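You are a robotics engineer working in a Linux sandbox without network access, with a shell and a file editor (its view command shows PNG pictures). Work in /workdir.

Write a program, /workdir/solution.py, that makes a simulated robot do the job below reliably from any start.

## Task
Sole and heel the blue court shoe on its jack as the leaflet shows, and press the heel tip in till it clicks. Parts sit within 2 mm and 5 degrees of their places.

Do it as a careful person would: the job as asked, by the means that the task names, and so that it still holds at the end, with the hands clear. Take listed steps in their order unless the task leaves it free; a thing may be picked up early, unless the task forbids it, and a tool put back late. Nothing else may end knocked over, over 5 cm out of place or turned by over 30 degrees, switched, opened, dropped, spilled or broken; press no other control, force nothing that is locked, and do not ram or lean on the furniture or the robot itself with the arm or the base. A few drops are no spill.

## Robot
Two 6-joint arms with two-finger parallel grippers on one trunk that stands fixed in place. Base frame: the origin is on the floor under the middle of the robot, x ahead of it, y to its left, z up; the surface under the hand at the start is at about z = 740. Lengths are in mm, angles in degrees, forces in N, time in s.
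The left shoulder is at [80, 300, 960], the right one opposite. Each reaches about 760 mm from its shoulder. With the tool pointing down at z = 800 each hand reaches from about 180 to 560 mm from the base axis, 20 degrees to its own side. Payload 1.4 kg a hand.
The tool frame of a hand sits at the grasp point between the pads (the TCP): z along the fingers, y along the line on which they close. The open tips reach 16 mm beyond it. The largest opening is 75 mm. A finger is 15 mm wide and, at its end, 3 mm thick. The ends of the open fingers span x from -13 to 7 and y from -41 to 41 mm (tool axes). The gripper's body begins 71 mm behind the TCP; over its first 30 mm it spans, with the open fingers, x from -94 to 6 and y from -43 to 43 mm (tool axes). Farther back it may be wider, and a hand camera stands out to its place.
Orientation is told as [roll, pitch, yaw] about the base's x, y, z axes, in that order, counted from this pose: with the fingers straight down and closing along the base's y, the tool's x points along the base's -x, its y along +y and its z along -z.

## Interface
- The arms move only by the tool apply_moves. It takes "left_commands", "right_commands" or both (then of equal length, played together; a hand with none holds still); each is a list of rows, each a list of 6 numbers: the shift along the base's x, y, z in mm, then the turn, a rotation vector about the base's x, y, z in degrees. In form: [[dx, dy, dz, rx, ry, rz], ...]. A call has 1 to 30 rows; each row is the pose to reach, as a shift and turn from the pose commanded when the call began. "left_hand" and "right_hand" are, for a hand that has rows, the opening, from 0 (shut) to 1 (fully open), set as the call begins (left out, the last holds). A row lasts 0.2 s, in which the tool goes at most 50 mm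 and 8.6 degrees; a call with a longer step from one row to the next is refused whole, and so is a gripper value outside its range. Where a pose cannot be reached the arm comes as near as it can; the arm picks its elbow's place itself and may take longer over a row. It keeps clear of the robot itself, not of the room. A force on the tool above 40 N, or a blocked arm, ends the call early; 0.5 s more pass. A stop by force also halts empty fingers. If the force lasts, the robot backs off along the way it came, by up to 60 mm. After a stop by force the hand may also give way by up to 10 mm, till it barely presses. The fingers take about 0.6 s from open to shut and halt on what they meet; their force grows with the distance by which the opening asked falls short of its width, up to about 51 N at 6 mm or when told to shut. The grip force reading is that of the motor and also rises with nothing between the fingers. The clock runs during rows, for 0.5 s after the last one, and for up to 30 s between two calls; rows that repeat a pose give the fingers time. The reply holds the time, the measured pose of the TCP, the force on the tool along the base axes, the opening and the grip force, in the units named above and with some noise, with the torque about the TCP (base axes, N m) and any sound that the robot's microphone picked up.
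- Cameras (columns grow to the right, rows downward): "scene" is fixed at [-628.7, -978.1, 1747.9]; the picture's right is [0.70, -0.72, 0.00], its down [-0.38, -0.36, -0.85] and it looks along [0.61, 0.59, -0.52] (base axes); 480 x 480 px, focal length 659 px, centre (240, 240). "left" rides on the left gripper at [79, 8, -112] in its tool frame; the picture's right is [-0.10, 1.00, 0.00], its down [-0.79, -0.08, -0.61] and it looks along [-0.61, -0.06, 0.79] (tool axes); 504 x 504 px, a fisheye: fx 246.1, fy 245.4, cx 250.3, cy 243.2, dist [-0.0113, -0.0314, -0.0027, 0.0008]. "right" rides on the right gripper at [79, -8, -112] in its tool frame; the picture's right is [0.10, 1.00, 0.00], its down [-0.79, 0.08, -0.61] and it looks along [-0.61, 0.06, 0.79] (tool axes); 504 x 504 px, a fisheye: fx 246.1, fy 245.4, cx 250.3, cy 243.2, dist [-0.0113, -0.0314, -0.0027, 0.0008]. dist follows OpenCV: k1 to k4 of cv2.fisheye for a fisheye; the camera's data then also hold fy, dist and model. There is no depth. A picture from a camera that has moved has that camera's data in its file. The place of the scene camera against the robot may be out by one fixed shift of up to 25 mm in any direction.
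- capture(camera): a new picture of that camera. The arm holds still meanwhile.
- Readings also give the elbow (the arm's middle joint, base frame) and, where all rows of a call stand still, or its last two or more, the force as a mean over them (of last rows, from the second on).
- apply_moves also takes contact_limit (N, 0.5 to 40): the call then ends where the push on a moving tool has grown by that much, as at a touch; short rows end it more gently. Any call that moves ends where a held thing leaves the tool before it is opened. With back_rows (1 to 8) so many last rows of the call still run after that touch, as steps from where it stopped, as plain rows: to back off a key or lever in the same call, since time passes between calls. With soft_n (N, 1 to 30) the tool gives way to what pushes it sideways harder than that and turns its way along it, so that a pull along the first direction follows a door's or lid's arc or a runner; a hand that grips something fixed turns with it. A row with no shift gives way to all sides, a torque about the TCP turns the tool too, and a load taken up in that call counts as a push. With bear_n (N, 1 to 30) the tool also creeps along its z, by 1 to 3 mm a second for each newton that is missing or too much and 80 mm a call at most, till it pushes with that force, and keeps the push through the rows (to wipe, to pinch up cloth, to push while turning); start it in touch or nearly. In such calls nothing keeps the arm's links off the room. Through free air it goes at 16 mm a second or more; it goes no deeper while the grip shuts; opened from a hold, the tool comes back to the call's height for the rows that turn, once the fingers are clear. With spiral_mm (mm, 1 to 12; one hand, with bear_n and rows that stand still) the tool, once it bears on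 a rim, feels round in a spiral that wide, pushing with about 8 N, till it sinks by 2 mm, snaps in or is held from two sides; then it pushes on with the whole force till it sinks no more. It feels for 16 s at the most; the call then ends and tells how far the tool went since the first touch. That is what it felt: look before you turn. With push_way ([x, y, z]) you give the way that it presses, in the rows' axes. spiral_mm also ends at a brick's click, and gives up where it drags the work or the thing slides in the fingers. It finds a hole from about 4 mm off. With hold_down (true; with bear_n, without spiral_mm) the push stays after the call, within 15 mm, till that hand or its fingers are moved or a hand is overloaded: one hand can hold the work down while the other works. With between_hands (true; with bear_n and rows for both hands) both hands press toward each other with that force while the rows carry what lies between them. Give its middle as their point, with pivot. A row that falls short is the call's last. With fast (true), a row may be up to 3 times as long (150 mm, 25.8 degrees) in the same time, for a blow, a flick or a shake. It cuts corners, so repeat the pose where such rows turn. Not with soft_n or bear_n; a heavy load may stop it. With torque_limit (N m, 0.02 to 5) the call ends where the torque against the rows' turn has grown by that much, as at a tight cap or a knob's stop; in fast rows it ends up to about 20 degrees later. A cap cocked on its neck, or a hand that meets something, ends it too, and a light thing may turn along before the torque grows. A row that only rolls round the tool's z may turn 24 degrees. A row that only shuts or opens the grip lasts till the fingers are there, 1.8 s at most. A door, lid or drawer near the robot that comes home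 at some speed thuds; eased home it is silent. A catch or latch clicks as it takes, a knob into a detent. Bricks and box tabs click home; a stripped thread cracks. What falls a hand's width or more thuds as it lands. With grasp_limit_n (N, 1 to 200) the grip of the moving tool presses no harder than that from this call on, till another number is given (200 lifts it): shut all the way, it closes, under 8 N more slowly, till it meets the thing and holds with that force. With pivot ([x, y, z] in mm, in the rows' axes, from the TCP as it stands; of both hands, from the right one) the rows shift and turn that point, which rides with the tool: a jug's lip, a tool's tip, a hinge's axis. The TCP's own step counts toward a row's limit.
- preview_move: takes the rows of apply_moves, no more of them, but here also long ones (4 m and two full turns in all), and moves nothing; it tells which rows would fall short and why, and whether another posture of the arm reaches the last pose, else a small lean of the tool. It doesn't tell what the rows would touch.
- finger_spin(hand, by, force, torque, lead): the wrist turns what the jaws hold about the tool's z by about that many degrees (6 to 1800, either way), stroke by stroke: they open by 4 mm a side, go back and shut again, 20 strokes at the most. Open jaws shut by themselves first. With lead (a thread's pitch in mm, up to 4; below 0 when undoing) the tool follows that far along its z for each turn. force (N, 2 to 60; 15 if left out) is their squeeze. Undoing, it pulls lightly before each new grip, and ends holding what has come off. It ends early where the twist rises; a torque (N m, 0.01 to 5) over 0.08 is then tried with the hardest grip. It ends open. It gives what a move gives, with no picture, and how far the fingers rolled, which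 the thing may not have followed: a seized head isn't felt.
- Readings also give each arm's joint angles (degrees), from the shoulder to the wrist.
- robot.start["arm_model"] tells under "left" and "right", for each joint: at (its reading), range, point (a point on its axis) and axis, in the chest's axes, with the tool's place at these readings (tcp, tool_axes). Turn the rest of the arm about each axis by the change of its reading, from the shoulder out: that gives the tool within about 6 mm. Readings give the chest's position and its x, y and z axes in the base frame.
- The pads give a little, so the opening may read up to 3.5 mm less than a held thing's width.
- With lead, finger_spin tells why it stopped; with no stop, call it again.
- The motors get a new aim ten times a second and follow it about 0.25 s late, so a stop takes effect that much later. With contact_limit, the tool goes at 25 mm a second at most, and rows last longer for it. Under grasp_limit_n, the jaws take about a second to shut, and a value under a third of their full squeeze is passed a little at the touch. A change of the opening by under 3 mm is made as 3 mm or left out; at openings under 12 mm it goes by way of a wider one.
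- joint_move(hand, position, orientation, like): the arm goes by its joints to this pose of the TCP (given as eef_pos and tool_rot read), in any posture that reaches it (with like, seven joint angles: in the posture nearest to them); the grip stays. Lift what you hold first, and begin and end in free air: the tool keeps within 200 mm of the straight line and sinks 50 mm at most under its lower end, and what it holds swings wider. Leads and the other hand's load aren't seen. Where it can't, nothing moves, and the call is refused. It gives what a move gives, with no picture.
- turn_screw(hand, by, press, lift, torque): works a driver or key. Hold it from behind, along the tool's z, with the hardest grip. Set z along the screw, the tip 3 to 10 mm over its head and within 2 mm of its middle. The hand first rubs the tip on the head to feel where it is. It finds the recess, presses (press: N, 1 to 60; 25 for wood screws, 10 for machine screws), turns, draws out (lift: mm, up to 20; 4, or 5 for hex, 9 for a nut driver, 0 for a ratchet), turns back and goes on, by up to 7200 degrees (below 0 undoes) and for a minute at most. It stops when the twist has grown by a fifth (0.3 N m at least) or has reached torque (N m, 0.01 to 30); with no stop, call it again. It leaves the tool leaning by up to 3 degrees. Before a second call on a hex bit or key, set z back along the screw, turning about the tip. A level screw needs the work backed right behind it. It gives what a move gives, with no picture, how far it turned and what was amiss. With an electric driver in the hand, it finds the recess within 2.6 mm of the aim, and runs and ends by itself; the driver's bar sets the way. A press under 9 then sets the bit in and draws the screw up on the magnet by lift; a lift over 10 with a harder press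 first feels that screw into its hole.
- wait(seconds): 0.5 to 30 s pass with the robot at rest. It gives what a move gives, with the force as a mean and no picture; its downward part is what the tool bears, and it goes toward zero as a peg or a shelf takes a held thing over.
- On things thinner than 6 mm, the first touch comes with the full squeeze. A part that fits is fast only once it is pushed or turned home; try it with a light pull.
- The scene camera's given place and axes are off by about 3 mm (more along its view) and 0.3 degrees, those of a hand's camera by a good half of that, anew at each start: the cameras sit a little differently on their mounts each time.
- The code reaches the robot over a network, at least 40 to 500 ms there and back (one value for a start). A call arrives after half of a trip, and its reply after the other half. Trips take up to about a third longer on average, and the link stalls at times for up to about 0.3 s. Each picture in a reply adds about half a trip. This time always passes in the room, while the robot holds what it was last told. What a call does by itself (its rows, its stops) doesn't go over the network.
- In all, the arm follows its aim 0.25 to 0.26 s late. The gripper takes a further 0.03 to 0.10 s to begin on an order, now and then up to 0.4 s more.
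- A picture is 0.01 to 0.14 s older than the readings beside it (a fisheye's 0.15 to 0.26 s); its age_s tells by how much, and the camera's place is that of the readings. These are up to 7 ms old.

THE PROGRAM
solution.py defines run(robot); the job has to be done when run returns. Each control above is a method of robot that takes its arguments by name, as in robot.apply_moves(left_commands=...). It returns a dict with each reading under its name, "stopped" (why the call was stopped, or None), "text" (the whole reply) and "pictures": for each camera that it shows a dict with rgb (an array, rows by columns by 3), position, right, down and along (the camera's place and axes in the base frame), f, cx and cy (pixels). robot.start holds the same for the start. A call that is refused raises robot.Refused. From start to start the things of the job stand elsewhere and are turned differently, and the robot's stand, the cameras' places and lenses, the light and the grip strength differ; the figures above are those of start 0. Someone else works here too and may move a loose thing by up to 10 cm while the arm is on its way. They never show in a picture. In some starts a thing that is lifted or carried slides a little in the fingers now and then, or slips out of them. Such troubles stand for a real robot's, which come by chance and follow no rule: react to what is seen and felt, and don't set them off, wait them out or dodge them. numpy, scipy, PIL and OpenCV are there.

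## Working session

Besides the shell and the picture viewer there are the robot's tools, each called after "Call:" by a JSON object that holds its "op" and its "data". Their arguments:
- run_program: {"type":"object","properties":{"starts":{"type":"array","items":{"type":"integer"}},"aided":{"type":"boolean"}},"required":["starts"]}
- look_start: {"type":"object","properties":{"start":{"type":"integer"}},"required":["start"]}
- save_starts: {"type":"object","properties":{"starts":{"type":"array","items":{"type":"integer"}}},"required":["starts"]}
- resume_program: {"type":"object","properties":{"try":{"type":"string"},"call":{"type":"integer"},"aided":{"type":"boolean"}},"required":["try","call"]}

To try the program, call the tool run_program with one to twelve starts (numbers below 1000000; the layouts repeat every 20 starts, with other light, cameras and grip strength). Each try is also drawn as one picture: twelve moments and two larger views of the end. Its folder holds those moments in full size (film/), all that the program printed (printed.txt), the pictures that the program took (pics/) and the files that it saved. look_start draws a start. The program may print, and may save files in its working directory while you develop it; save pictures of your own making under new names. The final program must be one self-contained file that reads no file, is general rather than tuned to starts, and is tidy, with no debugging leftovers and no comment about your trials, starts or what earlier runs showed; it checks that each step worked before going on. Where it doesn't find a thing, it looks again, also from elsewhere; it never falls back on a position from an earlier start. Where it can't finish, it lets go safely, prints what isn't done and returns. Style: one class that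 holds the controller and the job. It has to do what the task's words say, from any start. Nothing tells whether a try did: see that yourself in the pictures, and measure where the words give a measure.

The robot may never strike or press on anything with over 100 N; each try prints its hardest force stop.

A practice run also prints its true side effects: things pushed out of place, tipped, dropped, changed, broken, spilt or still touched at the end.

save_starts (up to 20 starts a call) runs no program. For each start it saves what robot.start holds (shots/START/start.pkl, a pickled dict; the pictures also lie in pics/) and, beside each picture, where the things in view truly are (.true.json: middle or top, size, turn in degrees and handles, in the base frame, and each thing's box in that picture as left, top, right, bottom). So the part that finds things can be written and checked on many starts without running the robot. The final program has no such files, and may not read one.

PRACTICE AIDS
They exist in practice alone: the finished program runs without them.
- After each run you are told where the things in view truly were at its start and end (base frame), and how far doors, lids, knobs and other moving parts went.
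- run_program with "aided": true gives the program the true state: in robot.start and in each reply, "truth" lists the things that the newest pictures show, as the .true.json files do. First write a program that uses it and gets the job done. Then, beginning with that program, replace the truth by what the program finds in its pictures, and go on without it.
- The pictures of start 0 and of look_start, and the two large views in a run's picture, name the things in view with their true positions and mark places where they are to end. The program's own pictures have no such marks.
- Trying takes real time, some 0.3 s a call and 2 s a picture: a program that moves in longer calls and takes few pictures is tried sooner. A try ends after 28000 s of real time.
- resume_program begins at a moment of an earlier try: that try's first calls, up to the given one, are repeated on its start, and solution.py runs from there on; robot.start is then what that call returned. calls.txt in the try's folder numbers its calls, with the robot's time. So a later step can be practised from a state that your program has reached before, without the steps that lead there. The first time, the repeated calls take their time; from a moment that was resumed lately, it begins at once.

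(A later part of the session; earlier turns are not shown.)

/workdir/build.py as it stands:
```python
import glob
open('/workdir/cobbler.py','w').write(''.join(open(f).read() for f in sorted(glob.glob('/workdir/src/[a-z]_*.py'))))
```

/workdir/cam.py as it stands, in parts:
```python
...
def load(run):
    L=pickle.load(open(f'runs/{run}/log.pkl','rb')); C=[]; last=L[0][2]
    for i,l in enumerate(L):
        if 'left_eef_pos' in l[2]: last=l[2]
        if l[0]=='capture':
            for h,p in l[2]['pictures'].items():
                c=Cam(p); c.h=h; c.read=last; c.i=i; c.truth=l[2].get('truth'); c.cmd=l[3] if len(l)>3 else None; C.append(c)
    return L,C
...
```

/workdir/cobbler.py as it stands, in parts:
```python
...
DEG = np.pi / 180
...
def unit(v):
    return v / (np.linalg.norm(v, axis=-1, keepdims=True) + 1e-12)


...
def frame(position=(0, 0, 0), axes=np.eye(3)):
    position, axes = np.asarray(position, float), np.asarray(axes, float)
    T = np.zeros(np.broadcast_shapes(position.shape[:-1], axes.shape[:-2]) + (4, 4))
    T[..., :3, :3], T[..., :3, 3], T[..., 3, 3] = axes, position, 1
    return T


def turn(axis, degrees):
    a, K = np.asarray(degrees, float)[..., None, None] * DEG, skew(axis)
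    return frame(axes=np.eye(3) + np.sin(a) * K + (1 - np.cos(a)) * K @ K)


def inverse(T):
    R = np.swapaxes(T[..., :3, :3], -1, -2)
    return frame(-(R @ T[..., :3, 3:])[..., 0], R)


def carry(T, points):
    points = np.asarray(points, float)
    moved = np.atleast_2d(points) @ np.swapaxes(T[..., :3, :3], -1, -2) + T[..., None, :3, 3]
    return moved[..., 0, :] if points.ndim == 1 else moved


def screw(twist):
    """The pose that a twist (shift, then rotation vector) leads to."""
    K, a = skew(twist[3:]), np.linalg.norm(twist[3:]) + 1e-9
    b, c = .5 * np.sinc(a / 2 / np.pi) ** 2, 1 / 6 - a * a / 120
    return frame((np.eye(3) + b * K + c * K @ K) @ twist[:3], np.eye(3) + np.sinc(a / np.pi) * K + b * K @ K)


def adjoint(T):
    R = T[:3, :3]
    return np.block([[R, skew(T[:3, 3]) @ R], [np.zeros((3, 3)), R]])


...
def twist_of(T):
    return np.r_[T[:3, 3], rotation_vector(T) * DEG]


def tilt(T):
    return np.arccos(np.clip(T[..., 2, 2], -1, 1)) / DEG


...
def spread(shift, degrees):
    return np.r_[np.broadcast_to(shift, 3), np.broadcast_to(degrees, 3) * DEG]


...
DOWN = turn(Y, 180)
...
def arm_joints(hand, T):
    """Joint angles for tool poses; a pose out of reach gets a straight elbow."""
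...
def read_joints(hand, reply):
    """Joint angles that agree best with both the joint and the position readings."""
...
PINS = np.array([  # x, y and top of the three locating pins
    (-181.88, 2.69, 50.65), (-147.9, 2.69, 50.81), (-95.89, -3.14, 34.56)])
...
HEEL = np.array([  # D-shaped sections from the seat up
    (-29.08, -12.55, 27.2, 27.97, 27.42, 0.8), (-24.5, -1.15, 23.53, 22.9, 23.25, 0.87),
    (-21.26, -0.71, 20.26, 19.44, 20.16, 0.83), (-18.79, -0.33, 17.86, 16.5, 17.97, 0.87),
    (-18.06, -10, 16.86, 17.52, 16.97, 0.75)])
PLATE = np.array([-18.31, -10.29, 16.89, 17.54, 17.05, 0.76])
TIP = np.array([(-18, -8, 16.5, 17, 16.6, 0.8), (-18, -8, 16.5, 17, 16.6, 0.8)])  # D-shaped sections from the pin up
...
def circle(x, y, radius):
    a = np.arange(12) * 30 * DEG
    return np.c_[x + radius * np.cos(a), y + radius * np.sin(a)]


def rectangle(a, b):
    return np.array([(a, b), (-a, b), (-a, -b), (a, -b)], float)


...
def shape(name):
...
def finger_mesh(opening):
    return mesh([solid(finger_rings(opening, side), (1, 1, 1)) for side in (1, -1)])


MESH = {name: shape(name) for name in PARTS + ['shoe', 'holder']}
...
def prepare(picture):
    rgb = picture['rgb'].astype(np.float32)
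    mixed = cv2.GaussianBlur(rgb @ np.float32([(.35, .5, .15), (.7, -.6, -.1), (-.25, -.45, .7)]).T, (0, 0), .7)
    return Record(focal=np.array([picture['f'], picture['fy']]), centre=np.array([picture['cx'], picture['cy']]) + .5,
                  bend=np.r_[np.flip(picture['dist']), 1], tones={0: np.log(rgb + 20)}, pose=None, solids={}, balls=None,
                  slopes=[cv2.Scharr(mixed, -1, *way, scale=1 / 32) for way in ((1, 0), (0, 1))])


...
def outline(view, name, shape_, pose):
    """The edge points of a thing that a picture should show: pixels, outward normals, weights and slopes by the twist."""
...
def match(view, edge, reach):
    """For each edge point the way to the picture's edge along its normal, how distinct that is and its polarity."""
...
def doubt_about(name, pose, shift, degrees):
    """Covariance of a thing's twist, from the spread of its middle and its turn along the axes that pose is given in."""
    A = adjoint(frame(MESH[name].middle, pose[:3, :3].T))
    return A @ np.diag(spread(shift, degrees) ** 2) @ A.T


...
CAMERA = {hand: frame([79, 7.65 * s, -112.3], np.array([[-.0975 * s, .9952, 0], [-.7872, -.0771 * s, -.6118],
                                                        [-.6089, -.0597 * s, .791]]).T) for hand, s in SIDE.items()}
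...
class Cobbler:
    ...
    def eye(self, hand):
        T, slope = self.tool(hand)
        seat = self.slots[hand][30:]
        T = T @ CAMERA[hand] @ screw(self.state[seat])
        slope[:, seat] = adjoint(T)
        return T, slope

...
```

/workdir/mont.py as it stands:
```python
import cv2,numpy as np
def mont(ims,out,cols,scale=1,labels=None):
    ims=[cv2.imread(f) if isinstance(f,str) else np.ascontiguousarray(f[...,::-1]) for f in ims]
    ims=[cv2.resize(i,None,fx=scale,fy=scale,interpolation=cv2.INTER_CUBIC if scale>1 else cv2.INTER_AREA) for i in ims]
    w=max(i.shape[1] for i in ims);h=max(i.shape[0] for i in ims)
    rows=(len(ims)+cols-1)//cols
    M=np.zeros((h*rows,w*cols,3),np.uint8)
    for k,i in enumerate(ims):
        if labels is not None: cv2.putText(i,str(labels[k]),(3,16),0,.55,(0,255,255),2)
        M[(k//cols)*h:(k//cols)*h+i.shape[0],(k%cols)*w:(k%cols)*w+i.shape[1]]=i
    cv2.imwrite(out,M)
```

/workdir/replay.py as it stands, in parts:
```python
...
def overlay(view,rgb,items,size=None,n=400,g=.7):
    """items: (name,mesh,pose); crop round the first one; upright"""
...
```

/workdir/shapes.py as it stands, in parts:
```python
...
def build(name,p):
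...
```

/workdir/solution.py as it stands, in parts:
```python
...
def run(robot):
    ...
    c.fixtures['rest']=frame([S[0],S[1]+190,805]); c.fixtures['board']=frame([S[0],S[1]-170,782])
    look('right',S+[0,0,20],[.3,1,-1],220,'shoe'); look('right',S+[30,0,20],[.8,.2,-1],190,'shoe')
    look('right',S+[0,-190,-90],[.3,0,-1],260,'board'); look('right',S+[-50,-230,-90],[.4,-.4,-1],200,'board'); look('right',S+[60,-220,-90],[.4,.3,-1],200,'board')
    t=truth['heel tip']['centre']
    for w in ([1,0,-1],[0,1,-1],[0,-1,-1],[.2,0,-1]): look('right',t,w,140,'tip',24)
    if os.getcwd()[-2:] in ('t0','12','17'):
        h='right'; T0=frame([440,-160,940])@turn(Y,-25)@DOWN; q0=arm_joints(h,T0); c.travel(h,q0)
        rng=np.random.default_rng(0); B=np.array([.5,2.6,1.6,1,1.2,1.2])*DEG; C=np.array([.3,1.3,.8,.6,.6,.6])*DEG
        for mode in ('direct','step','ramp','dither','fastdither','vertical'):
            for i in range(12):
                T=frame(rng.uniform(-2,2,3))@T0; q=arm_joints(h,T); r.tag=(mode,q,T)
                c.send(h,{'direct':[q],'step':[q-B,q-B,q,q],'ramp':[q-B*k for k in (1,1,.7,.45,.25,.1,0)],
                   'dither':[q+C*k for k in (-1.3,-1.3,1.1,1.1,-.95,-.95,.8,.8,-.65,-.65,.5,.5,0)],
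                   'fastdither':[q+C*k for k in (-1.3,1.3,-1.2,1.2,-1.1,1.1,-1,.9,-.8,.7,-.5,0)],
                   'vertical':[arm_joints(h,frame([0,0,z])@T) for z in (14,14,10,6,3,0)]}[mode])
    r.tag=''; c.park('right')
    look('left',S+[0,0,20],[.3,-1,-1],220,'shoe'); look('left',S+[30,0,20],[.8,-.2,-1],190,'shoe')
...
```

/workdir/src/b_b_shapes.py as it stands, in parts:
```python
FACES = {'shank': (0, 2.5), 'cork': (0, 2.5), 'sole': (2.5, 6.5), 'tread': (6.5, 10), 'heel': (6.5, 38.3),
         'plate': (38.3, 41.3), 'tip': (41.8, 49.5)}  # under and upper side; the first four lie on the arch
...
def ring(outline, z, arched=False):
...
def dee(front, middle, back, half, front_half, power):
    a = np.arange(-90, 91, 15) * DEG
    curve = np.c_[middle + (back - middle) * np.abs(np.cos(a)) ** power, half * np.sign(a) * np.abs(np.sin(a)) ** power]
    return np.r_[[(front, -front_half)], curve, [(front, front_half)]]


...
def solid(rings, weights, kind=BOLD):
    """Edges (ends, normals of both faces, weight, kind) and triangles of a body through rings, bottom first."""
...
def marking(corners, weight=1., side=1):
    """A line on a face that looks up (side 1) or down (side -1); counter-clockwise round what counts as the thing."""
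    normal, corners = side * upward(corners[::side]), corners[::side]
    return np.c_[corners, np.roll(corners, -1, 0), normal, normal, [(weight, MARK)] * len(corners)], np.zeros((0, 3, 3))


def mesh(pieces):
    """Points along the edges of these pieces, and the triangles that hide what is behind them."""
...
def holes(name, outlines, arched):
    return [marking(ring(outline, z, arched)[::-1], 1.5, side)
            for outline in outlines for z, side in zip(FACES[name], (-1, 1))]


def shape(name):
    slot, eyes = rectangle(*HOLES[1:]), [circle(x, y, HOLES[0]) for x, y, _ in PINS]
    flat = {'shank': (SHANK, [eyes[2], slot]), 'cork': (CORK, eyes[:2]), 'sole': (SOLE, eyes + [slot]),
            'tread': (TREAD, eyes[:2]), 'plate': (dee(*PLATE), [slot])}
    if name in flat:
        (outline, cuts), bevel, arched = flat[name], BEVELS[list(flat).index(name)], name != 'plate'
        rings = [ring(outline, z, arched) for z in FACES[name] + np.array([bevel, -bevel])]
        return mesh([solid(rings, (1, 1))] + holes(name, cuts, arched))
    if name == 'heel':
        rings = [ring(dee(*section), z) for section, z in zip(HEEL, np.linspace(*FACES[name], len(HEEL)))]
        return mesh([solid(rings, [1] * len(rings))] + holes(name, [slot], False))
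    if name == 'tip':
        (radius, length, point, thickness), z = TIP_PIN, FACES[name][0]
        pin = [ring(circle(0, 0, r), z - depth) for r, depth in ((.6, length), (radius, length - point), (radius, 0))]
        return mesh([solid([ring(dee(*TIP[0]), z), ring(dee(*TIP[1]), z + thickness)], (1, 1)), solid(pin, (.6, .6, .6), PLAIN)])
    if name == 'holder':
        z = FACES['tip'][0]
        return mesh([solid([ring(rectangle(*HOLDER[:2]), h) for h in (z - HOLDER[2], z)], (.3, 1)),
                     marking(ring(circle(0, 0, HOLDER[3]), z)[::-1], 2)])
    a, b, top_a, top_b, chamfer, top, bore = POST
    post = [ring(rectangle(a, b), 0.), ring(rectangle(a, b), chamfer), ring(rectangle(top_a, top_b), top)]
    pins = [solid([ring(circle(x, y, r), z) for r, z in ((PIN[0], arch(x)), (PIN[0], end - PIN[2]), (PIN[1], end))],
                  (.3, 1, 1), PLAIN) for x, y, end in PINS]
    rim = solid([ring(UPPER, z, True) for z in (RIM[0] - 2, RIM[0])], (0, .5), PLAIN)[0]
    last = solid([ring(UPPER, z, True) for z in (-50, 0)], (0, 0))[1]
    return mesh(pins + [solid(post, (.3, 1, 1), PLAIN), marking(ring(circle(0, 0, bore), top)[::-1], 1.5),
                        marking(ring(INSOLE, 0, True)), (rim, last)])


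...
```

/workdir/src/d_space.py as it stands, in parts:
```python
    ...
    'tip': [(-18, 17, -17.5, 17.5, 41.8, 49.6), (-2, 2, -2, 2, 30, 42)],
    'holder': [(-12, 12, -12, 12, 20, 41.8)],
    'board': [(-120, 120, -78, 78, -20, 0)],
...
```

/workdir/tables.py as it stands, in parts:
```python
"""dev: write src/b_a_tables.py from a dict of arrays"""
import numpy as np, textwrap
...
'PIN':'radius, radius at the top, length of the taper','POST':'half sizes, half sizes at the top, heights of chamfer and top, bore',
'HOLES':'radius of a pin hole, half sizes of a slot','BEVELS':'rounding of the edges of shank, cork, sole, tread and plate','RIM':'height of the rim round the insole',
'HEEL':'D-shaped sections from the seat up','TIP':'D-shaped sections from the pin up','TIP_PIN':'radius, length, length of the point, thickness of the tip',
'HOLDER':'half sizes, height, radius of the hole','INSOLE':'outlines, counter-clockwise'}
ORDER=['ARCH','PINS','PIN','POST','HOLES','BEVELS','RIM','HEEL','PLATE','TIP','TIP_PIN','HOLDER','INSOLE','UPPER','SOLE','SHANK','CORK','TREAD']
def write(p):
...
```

View /workdir/v/a.png

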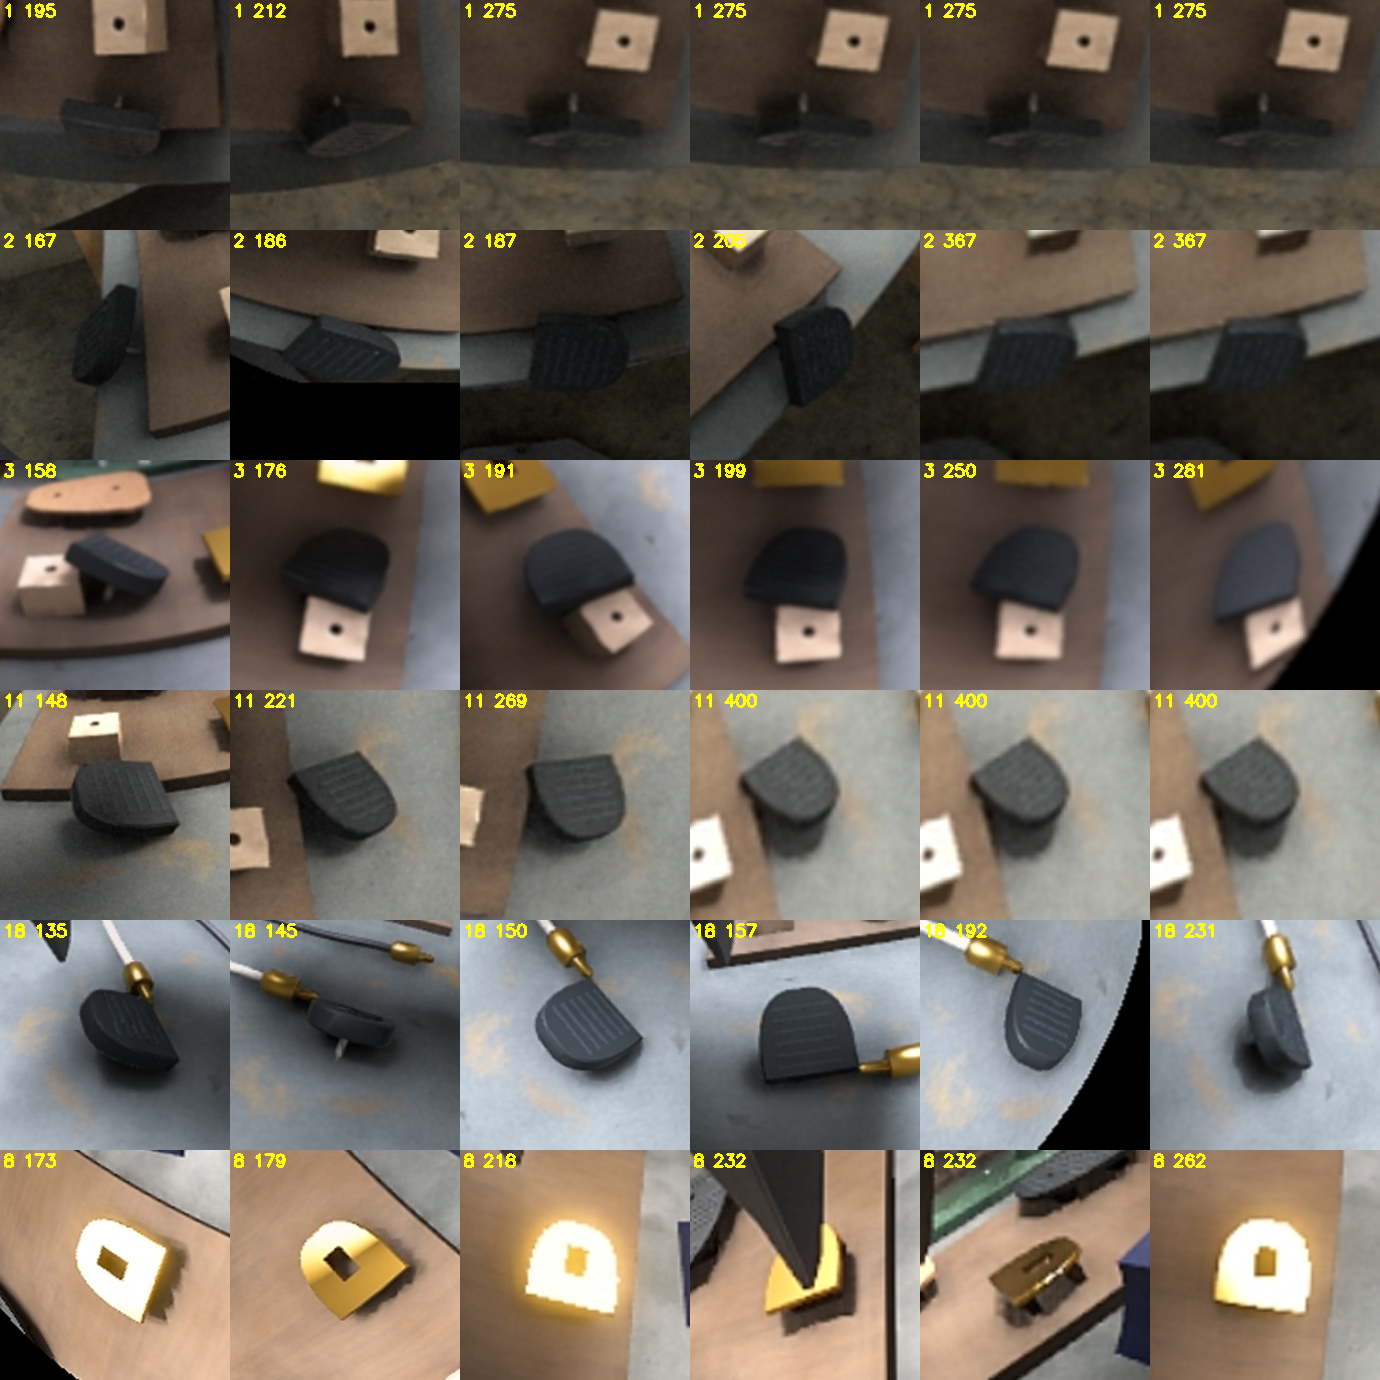

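```bash
cd /workdir && cat > refit.py <<'E'
"""dev only: joint fit of shapes, poses and cameras"""
from replay import *
import tables
OUT=tables.ORDER[-6:]
USES={'shoe':['ARCH','PINS','INSOLE','UPPER','RIM','PIN','POST'],'shank':['ARCH','PINS','HOLES','SHANK','BEVELS'],'cork':['PINS','HOLES','CORK','BEVELS'],'sole':['ARCH','PINS','HOLES','SOLE','BEVELS'],
 'tread':['PINS','HOLES','TREAD','BEVELS'],'heel':['HOLES','HEEL'],'plate':['HOLES','PLATE','BEVELS'],'tip':['TIP','TIP_PIN'],'holder':['HOLDER']}
def bld(k,a=None,b=None):
    if a is None: return shape(k)
    old=getattr(cb,a); setattr(cb,a,old+1e-6*b); m=shape(k); setattr(cb,a,old); return m
def mk(p,T,h,sd=(1.,.2),op=75.):
    v=prepare(p); v.pose=T.copy(); v.T0=T.copy(); v.sd=sd; v.balls=np.array([[0,0,-99,1.]]); v.own=carry(inverse(CAMERA[h]),finger_mesh(op).triangles); v.rgb=p['rgb']; v.glare=0; return v
def fit(sets,sigmas,free=True,dmax=260,frozen=()):
    for sg in sigmas:
        idx={};N=0;basis={}
        for k in tables.ORDER:
            v=getattr(cb,k)
            if k in OUT: nr=unit(unit(np.roll(v,-1,0)-v)+unit(v-np.roll(v,1,0)))[:,::-1]*[1,-1]; basis[k]=[np.eye(len(v))[j][:,None]*nr for j in range(len(v))]
            else: basis[k]=[e.reshape(v.shape) for e in np.eye(v.size)]
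            idx[k]=N+np.arange(len(basis[k])); N+=len(basis[k])
        NS=N; M={k:bld(k) for k in USES}
        dP={k:np.array([(bld(k,a,b).points-M[k].points)/1e-6 if free else 0*M[k].points for a in USES[k] for b in basis[a]]) for k in USES}
        HS=np.zeros((NS,NS)); gS=np.zeros(NS); back=[]; stat={k:[] for k in USES}
        for C,pose in sets:
            N=NS+7*len(C)+6*len(pose); H=np.zeros((N,N)); g=np.zeros(N); oo={k:NS+6*j+np.arange(6) for j,k in enumerate(pose)}; o=NS+6*len(pose)
            for k in pose: H[np.ix_(oo[k],oo[k])]+=np.linalg.inv(doubt_about(k,np.eye(4),4,5))
            for v in C:
                a=o+np.arange(7); o+=7; pw=np.r_[spread(*v.sd),.3]**-2; H[a,a]+=pw; g[a]-=pw*np.r_[twist_of(inverse(v.T0)@v.pose),0]; v.a=a
                v.solids={k:carry(inverse(v.pose)@pose[k],M[k].triangles) for k in pose}; v.solids['own']=v.own
                for k in pose:
                    if np.linalg.norm(carry(pose[k],M[k].middle)-v.pose[:3,3])>dmax: continue
                    e=outline(v,k,M[k],pose[k])
                    if len(e.index)<10: continue
                    f=match(v,e,sg); w=e.weight*f.merit*f.alone/(1+(f.way/(sg*.7))**2)**2/.8**2; c=e.weight*e.clear
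                    q=c@(np.minimum(1,f.merit/.6)*np.exp(-(f.way/1.2)**2))/(c.sum()+1); stat[k].append((q,c.sum()))
                    if sg<1.6 and q<.4: continue
                    J=(e.normals[:,None]@e.slope)[:,0]
                    JJ=np.c_[-J@adjoint(inverse(pose[k])@v.pose),f.polarity,J,np.einsum('pnj,nj->np',dP[k][:,e.index],J[:,:3])]
                    cols=np.r_[a,oo[k],np.concatenate([idx[b] for b in USES[k]])]
                    H[np.ix_(cols,cols)]+=JJ.T@(JJ*w[:,None]); g[cols]+=JJ.T@(w*f.way)
            Hi=np.linalg.inv(H[NS:,NS:]); B=H[:NS,NS:]; HS+=H[:NS,:NS]-B@Hi@B.T; gS+=g[:NS]-B@Hi@g[NS:]; back.append((Hi,B,g[NS:],oo))
        for k in tables.ORDER:
            wv=np.full(len(idx[k]),3. if k in OUT else 1.)
            if k in('HEEL','PLATE','TIP'): wv[5::6]=300
            if k in frozen: wv[:]=1e8
            HS[idx[k],idx[k]]+=wv
        a=idx['PINS'][[1,4]]; HS[np.ix_(a,a)]+=1e6*np.array([[1,-1],[-1,1]]); gS[a]-=1e6*np.array([1,-1])*(cb.PINS[0,1]-cb.PINS[1,1])
        d=np.linalg.solve(HS,gS)
        for k in tables.ORDER: setattr(cb,k,getattr(cb,k)+sum(b*x for b,x in zip(basis[k],d[idx[k]])))
        for (C,pose),(Hi,B,g,oo) in zip(sets,back):
            x=np.r_[d,Hi@(g-B.T@d)]
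            for k in pose: pose[k]=pose[k]@screw(x[oo[k]])
            for v in C: v.pose=v.pose@screw(x[v.a[:6]]); v.glare=x[v.a[6]]
        print(sg,' '.join('%s %.2f'%(k,np.average(np.array(v)[:,0],weights=np.array(v)[:,1])) for k,v in stat.items() if v),flush=True)
    cb.MESH.update({k:shape(k) for k in USES})
def save(): tables.write({k:getattr(cb,k) for k in tables.ORDER}); os.system('python3 /workdir/build.py')
E
cat > /tmp/r1.py <<'E'
import sys; sys.path.insert(0,'/workdir')
from refit import *
import cam
_,C=cam.load('004_start17'); p,pose,cams=pickle.load(open('model1.pkl','rb'))
V=[mk(c.p,frame(t,R),c.h,(.7,.15)) for c,(t,R) in zip(C,cams)]
P={k:frame(*v)@frame([0,0,{'sole':-.5,'tread':-3,'cork':-1.5,'shank':-1.7,'plate':-2,'heel':-.5,'tip':-.8}.get(k,0)]) for k,v in pose.items()}
sets=[(V,P)]; DS=pickle.load(open('v/ds11.pkl','rb'))
for s,(V,P,tr) in DS.items():
    if s in(1,2,3,11,18): P.pop('tip',None)
    if s==8: P.pop('heel')
    sets.append(([mk(p,T,h,(1.2,.3)) for p,T,h,q,lag in V],P))
fit(sets,[3,2,1.5],False); fit(sets,[2,1.5,1.5,1.2,1,1,1,1],frozen=('RIM',))
for k in tables.ORDER[:-6]: print(k,getattr(cb,k).round(2).tolist())
print('glare',[np.round(np.median([v.glare for v in V]),2) for V,P in sets])
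save(); pickle.dump([([v.pose for v in V],P) for V,P in sets],open('v/refit1.pkl','wb'))
V,P=sets[0]; ims=[]
for i,k in ((8,'shoe'),(1,'shoe'),(26,'heel'),(29,'heel'),(40,'tip'),(38,'tip'),(28,'plate'),(67,'shank'),(62,'sole'),(22,'cork'),(29,'tread')): ims.append(overlay(V[i],V[i].rgb,[(k,MESH[k],P[k])]))
V,P=sets[1]; ims.append(overlay(V[8],V[8].rgb,[('tip',MESH['tip'],P['tip'])]))
mont(ims,'v/a.png',4)
E
time python3 /tmp/r1.py
```

```text
3 shoe 0.59 shank 0.85 cork 0.73 sole 0.80 tread 0.55 heel 0.81 plate 0.72 tip 0.55 holder 0.30
2 shoe 0.72 shank 0.91 cork 0.91 sole 0.88 tread 0.68 heel 0.92 plate 0.85 tip 0.72 holder 0.39
1.5 shoe 0.74 shank 0.85 cork 0.87 sole 0.86 tread 0.59 heel 0.91 plate 0.79 tip 0.75 holder 0.42
2 shoe 0.75 shank 0.91 cork 0.91 sole 0.89 tread 0.67 heel 0.92 plate 0.85 tip 0.76 holder 0.41
1.5 shoe 0.76 shank 0.88 cork 0.88 sole 0.87 tread 0.63 heel 0.92 plate 0.80 tip 0.78 holder 0.46
1.5 shoe 0.76 shank 0.88 cork 0.89 sole 0.87 tread 0.64 heel 0.91 plate 0.79 tip 0.78 holder 0.48
1.2 shoe 0.76 shank 0.89 cork 0.90 sole 0.87 tread 0.65 heel 0.92 plate 0.79 tip 0.78 holder 0.52
1 shoe 0.76 shank 0.90 cork 0.90 sole 0.87 tread 0.65 heel 0.92 plate 0.79 tip 0.79 holder 0.55
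1 shoe 0.76 shank 0.90 cork 0.90 sole 0.87 tread 0.66 heel 0.92 plate 0.79 tip 0.78 holder 0.58
1 shoe 0.76 shank 0.92 cork 0.90 sole 0.87 tread 0.67 heel 0.92 plate 0.79 tip 0.78 holder 0.62
1 shoe 0.76 shank 0.94 cork 0.91 sole 0.87 tread 0.68 heel 0.92 plate 0.79 tip 0.78 holder 0.67
ARCH [-126.82, -31.57, 39.4]
PINS [[-181.94, 2.76, 50.52], [-147.96, 2.76, 50.71], [-95.91, -3.09, 34.37]]
PIN [1.97, 1.1, 1.5]
POST [6.04, 4.07, 4.82, 3.19, 38.63, 41.82, 1.92]
HOLES [2.42, 6.28, 4.28]
BEVELS [1.17, 1.04, 0.09, 0.11, 0.24]
RIM [2.5]
HEEL [[-29.07, -13.67, 27.09, 28.03, 27.4, 0.78], [-24.51, -1.04, 23.35, 22.81, 23.29, 0.86], [-21.28, -0.3, 20.21, 19.41, 20.18, 0.85], [-18.85, 0.44, 17.66, 15.7, 17.94, 0.77], [-18.06, -10.16, 16.82, 17.54, 16.98, 0.75]]
PLATE [-18.02, -10.12, 17.01, 17.46, 16.95, 0.75]
TIP [[-18.29, -10.27, 16.61, 17.42, 16.95, 0.76], [-17.92, -10.17, 16.45, 17.34, 16.85, 0.74]]
TIP_PIN [1.52, 12.39, 1.97, 7.26]
HOLDER [10.96, 10.9, 15.68, 2.24]
glare [np.float64(-0.0), np.float64(-0.05), np.float64(-0.09), np.float64(-0.09), np.float64(-0.17), np.float64(-0.1), np.float64(-0.07), np.float64(-0.06), np.float64(-0.06), np.float64(-0.07), np.float64(-0.15), np.float64(-0.04), np.float64(-0.08)]
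real	0m36.601s
user	0m33.089s
sys	0m3.513s
```

View /workdir/v/a.png

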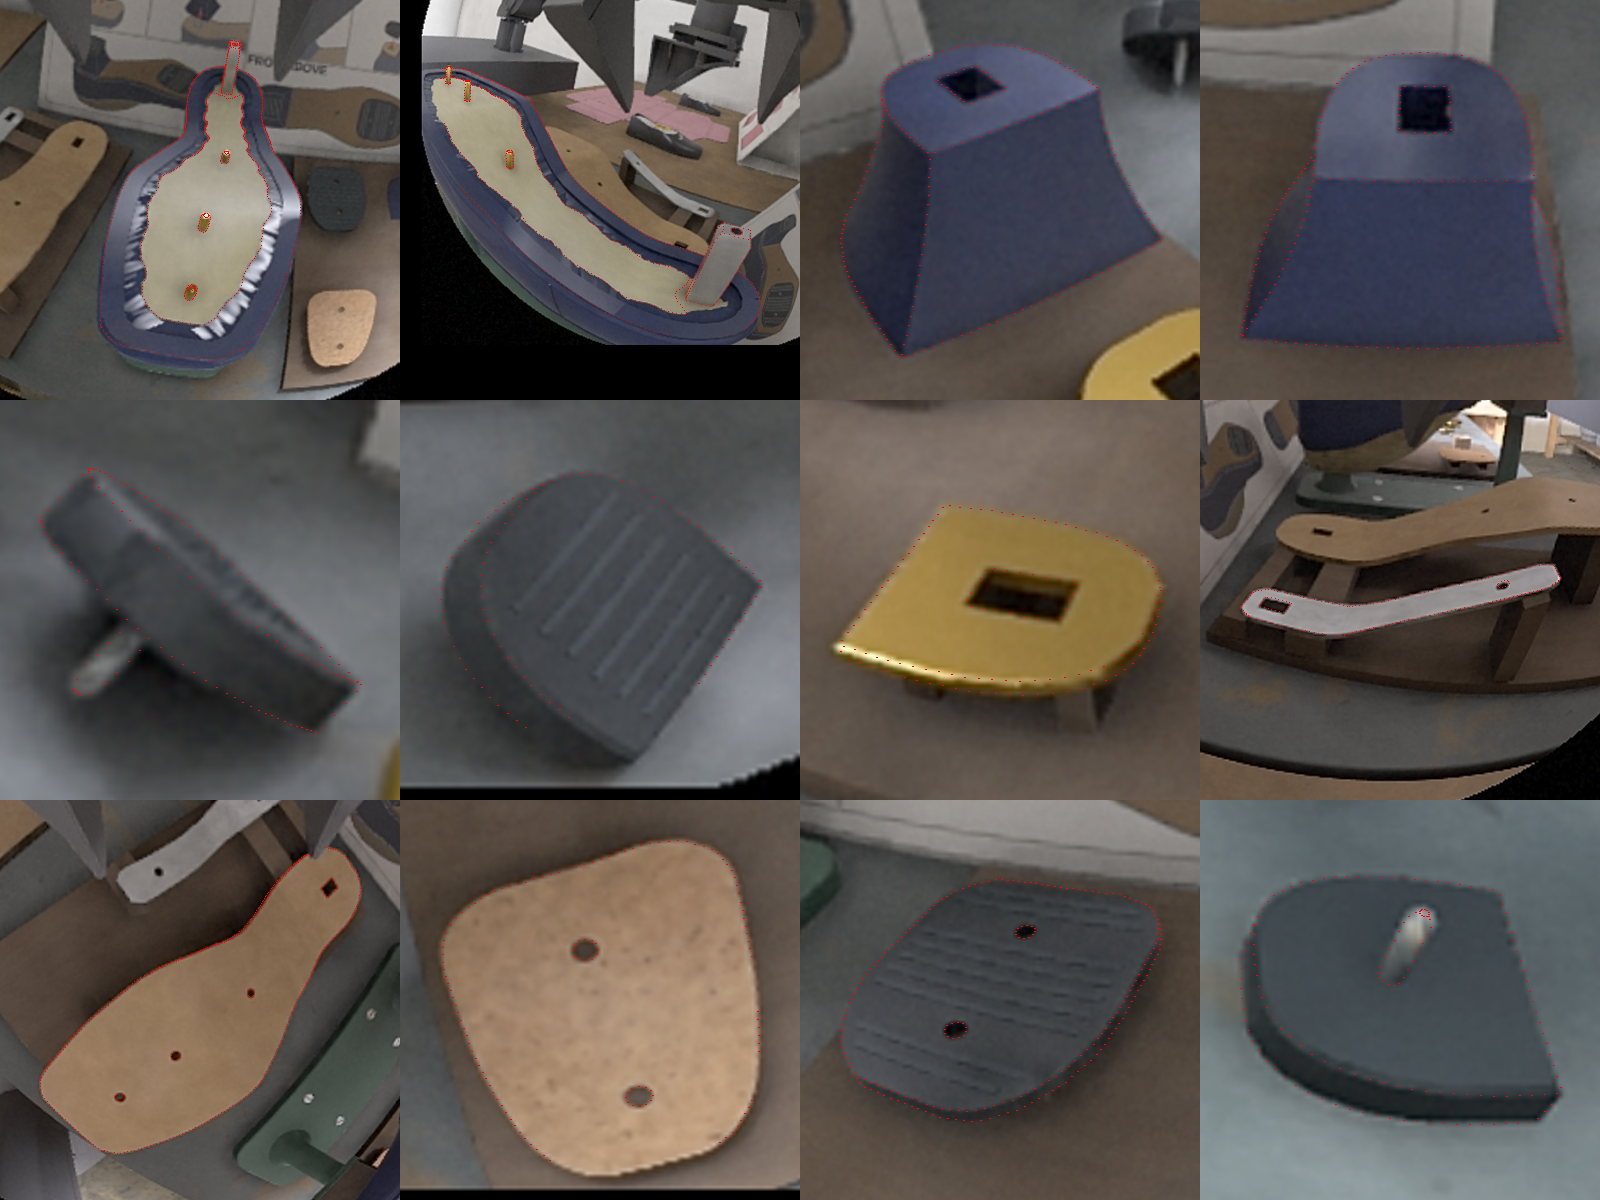

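```bash
cd /workdir && python3 - <<'E'
import tables,cobbler as cb,numpy as np
s=open('src/b_b_shapes.py').read()
s=s.replace("FACES[name] + np.array([bevel, -bevel])","FACES[name] + bevel * [1, -1]")
open('src/b_b_shapes.py','w').write(s)
p={k:getattr(cb,k) for k in tables.ORDER}; p['BEVELS']=[[1,.5],[1,.5],[.3,.3],[1,.5],[.4,.4]]; p['HOLDER']=[11,11,16,2.2]; tables.write(p)
s=open('/tmp/r1.py').read()
s=s.replace("fit(sets,[3,2,1.5],False); fit(sets,[2,1.5,1.5,1.2,1,1,1,1],frozen=('RIM',))","""for (V,P),(Ts,P2) in zip(sets,pickle.load(open('v/refit1.pkl','rb'))):
    P.update(P2)
    for v,T in zip(V,Ts): v.pose=T
fit(sets,[2,1.5],False); fit(sets,[2,1.5,1.5,1.2]+[1]*12,frozen=('RIM',))""")
s=s.replace("save();","""save()
for k in USES:
    if k=='shoe': continue
    R=np.array([np.r_[(inverse(P['shoe'])@P[k])[2,3],(P[k]@frame(MESH[k].middle))[2,3]-P['shoe'][2,3],tilt(inverse(P['shoe'])@P[k])] for V,P in sets if k in P]); print(k,np.median(R,0),R[0])
""").replace("\n pickle","\npickle")
open('/tmp/r1.py','w').write(s)
E
python3 build.py; python3 /tmp/r1.py | tail -23
```

```text
1 shoe 0.76 shank 0.96 cork 0.95 sole 0.87 tread 0.88 heel 0.91 plate 0.92 tip 0.79 holder 0.76
1 shoe 0.76 shank 0.96 cork 0.95 sole 0.87 tread 0.88 heel 0.91 plate 0.91 tip 0.79 holder 0.76
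ARCH [-126.82, -31.77, 39.37]
PINS [[-182.03, 2.79, 50.51], [-148.01, 2.79, 50.69], [-95.97, -3.08, 34.37]]
PIN [1.97, 1.09, 1.52]
POST [6.05, 4.07, 4.81, 3.19, 38.59, 41.8, 1.92]
HOLES [2.42, 6.29, 4.28]
BEVELS [[2.43, 0.06], [2.19, 0.28], [0.18, 0.03], [3.36, 0.14], [2.66, 0.26]]
RIM [2.5]
HEEL [[-29.07, -13.82, 27.07, 28.02, 27.39, 0.78], [-24.53, -0.9, 23.38, 22.82, 23.3, 0.87], [-21.29, 0.14, 20.22, 19.5, 20.17, 0.87], [-18.87, 2.53, 17.47, 14.27, 17.94, 0.66], [-18.05, -10.12, 16.8, 17.52, 16.99, 0.75]]
PLATE [-18.11, -9.92, 16.99, 17.56, 17.08, 0.76]
TIP [[-18.33, -10.65, 16.62, 17.45, 16.91, 0.75], [-17.89, -10.99, 16.39, 17.34, 16.88, 0.73]]
TIP_PIN [1.49, 12.39, 1.92, 7.29]
HOLDER [10.9, 10.87, 15.41, 2.28]
glare [np.float64(-0.01), np.float64(-0.05), np.float64(-0.09), np.float64(-0.09), np.float64(-0.18), np.float64(-0.11), np.float64(-0.09), np.float64(-0.09), np.float64(-0.08), np.float64(-0.05), np.float64(-0.16), np.float64(-0.05), np.float64(-0.1)]
shank [-84.12 -64.64   0.24] [-84.46 -65.31   0.07]
cork [-126.24  -85.73    0.39] [-126.37  -84.17    0.12]
sole [-86.63 -61.78   0.15] [-86.73 -62.04   0.07]
tread [-131.74  -84.96    0.46] [-131.94  -84.14    0.12]
heel [-106.39  -84.25    0.36] [-102.55  -79.6     0.23]
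plate [-124.71  -84.75    0.74] [-124.62  -83.76    0.73]
tip [-127.94  -95.55   33.52] [-128.22  -95.36   33.23]
holder [-123.13  -88.66    0.88] [-122.89  -88.25    1.38]
```

```bash
cd /workdir && python3 - <<'E'
import re
s=open('tables.py').read()
s=s.replace("'BEVELS':'rounding of the edges of shank, cork, sole, tread and plate',","").replace("'BEVELS',","").replace("'PLATE','TIP',","").replace("'TIP':'D-shaped sections from the pin up',","").replace("from the seat up'","from the seat up; the last is also that of plate and tip'")
open('tables.py','w').write(s)
import tables,cobbler as cb,numpy as np
s=open('src/b_b_shapes.py').read()
i=s.index("    if name in flat:"); j=s.index("    if name == 'heel':")
s=s[:i]+'''    if name in flat:
        (border, cuts), arched, sides = flat[name], name != 'plate', 1 if name == 'sole' else .3
        rings = [ring(border, z, arched) for z in FACES[name]]
        faces = [marking(corners, 1 - sides, side) for corners, side in zip(rings, (-1, 1))]
        return mesh([solid(rings, (sides, sides))] + faces + holes(name, cuts, arched))
'''+s[j:]
s=s.replace("dee(*PLATE)","dee(*HEEL[-1])").replace("[ring(dee(*TIP[0]), z), ring(dee(*TIP[1]), z + thickness)]","[ring(dee(*HEEL[-1]), h) for h in (z, z + thickness)]")
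open('src/b_b_shapes.py','w').write(s)
p={k:getattr(cb,k) for k in tables.ORDER}; p['HEEL'][3]=[-18.87,-8,17.8,18.3,17.9,.76]; p['HEEL'][2]=[-21.3,-9,20.2,20.6,20.2,.76]; p['HEEL'][1]=[-24.5,-11,23.3,23.8,23.3,.76]; tables.write(p)
s=open('refit.py').read().replace(",'BEVELS'","").replace("'PLATE'],","'HEEL'],").replace("['TIP','TIP_PIN']","['HEEL','TIP_PIN']"); open('refit.py','w').write(s)
s=open('src/d_space.py').read().replace("(-12, 12, -12, 12, 20, 41.8)","(-11, 11, -11, 11, 25.8, 41.8)"); open('src/d_space.py','w').write(s)
E
python3 build.py; sed -i 's/\[1\]\*12/[1]*4/' /tmp/r1.py; python3 /tmp/r1.py | tail -19
```

```text
1 shoe 0.77 shank 0.88 cork 0.89 sole 0.87 tread 0.80 heel 0.92 plate 0.84 tip 0.78 holder 0.80
ARCH [-126.85, -31.73, 39.4]
PINS [[-182.05, 2.82, 50.55], [-148.03, 2.82, 50.71], [-95.99, -3.06, 34.39]]
PIN [1.97, 1.09, 1.53]
POST [6.05, 4.07, 4.82, 3.19, 38.6, 41.81, 1.92]
HOLES [2.43, 6.3, 4.3]
RIM [2.5]
HEEL [[-29.07, -13.86, 27.1, 28.04, 27.4, 0.78], [-24.51, -10.43, 23.35, 23.87, 23.28, 0.78], [-21.28, -8.4, 20.14, 20.48, 20.17, 0.77], [-18.86, -8.01, 17.69, 17.21, 17.96, 0.75], [-18.05, -10.47, 16.84, 17.48, 16.94, 0.75]]
TIP_PIN [1.53, 12.32, 1.82, 7.23]
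HOLDER [10.87, 10.87, 15.46, 2.29]
glare [np.float64(-0.01), np.float64(-0.06), np.float64(-0.1), np.float64(-0.1), np.float64(-0.17), np.float64(-0.13), np.float64(-0.11), np.float64(-0.09), np.float64(-0.09), np.float64(-0.09), np.float64(-0.16), np.float64(-0.08), np.float64(-0.07)]
shank [-84.2  -64.61   0.28] [-84.48 -65.31   0.04]
cork [-126.5   -85.74    0.36] [-126.5   -84.29    0.21]
sole [-86.57 -61.78   0.16] [-86.74 -62.02   0.03]
tread [-131.81  -84.88    0.41] [-132.13  -84.24    0.09]
heel [-106.16  -84.01    0.29] [-102.56  -79.61    0.2 ]
plate [-124.71  -84.88    1.03] [-124.71  -83.84    0.48]
tip [-127.83  -95.47   33.99] [-128.19  -95.32   33.56]
holder [-122.9   -88.42    0.9 ] [-122.95  -88.33    1.23]
```

```bash
cd /workdir && cat > /tmp/p1.py <<'E'
import sys; sys.path.insert(0,'/workdir')
from replay import *
modes=('direct','step','ramp','dither','fastdither','vertical'); W=300;Hh=210
im=np.full((Hh*6,W*6,3),255,np.uint8)
for s,col in ((0,(255,0,0)),(12,(0,160,0)),(17,(0,0,255))):
    L=load(f'011_start{s}')
    for a,m in enumerate(modes):
        D=np.array([np.r_[t[1],read_joints('right',o)] for n,k,o,t in L if isinstance(t,tuple) and t[0]==m])/DEG
        q0=arm_joints('right',frame([440,-160,940])@turn(Y,-25)@DOWN)/DEG
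        for j in range(6):
            for x,y in zip(D[:,j]-q0[j],D[:,6+j]-q0[j]): cv2.circle(im,(int(W*j+W/2+x*100),int(Hh*a+Hh/2-y*70)),2,col,-1)
            cv2.line(im,(W*j+W//2-100,Hh*a+Hh//2+70),(W*j+W//2+100,Hh*a+Hh//2-70),(200,200,200)); cv2.rectangle(im,(W*j,Hh*a),(W*j+W,Hh*a+Hh),(0,0,0)); cv2.putText(im,f'{m} j{j+1}',(W*j+4,Hh*a+14),0,.5,(0,0,0))
cv2.imwrite('v/a.png',im)
E
python3 /tmp/p1.py
```

```text
(no output)
```

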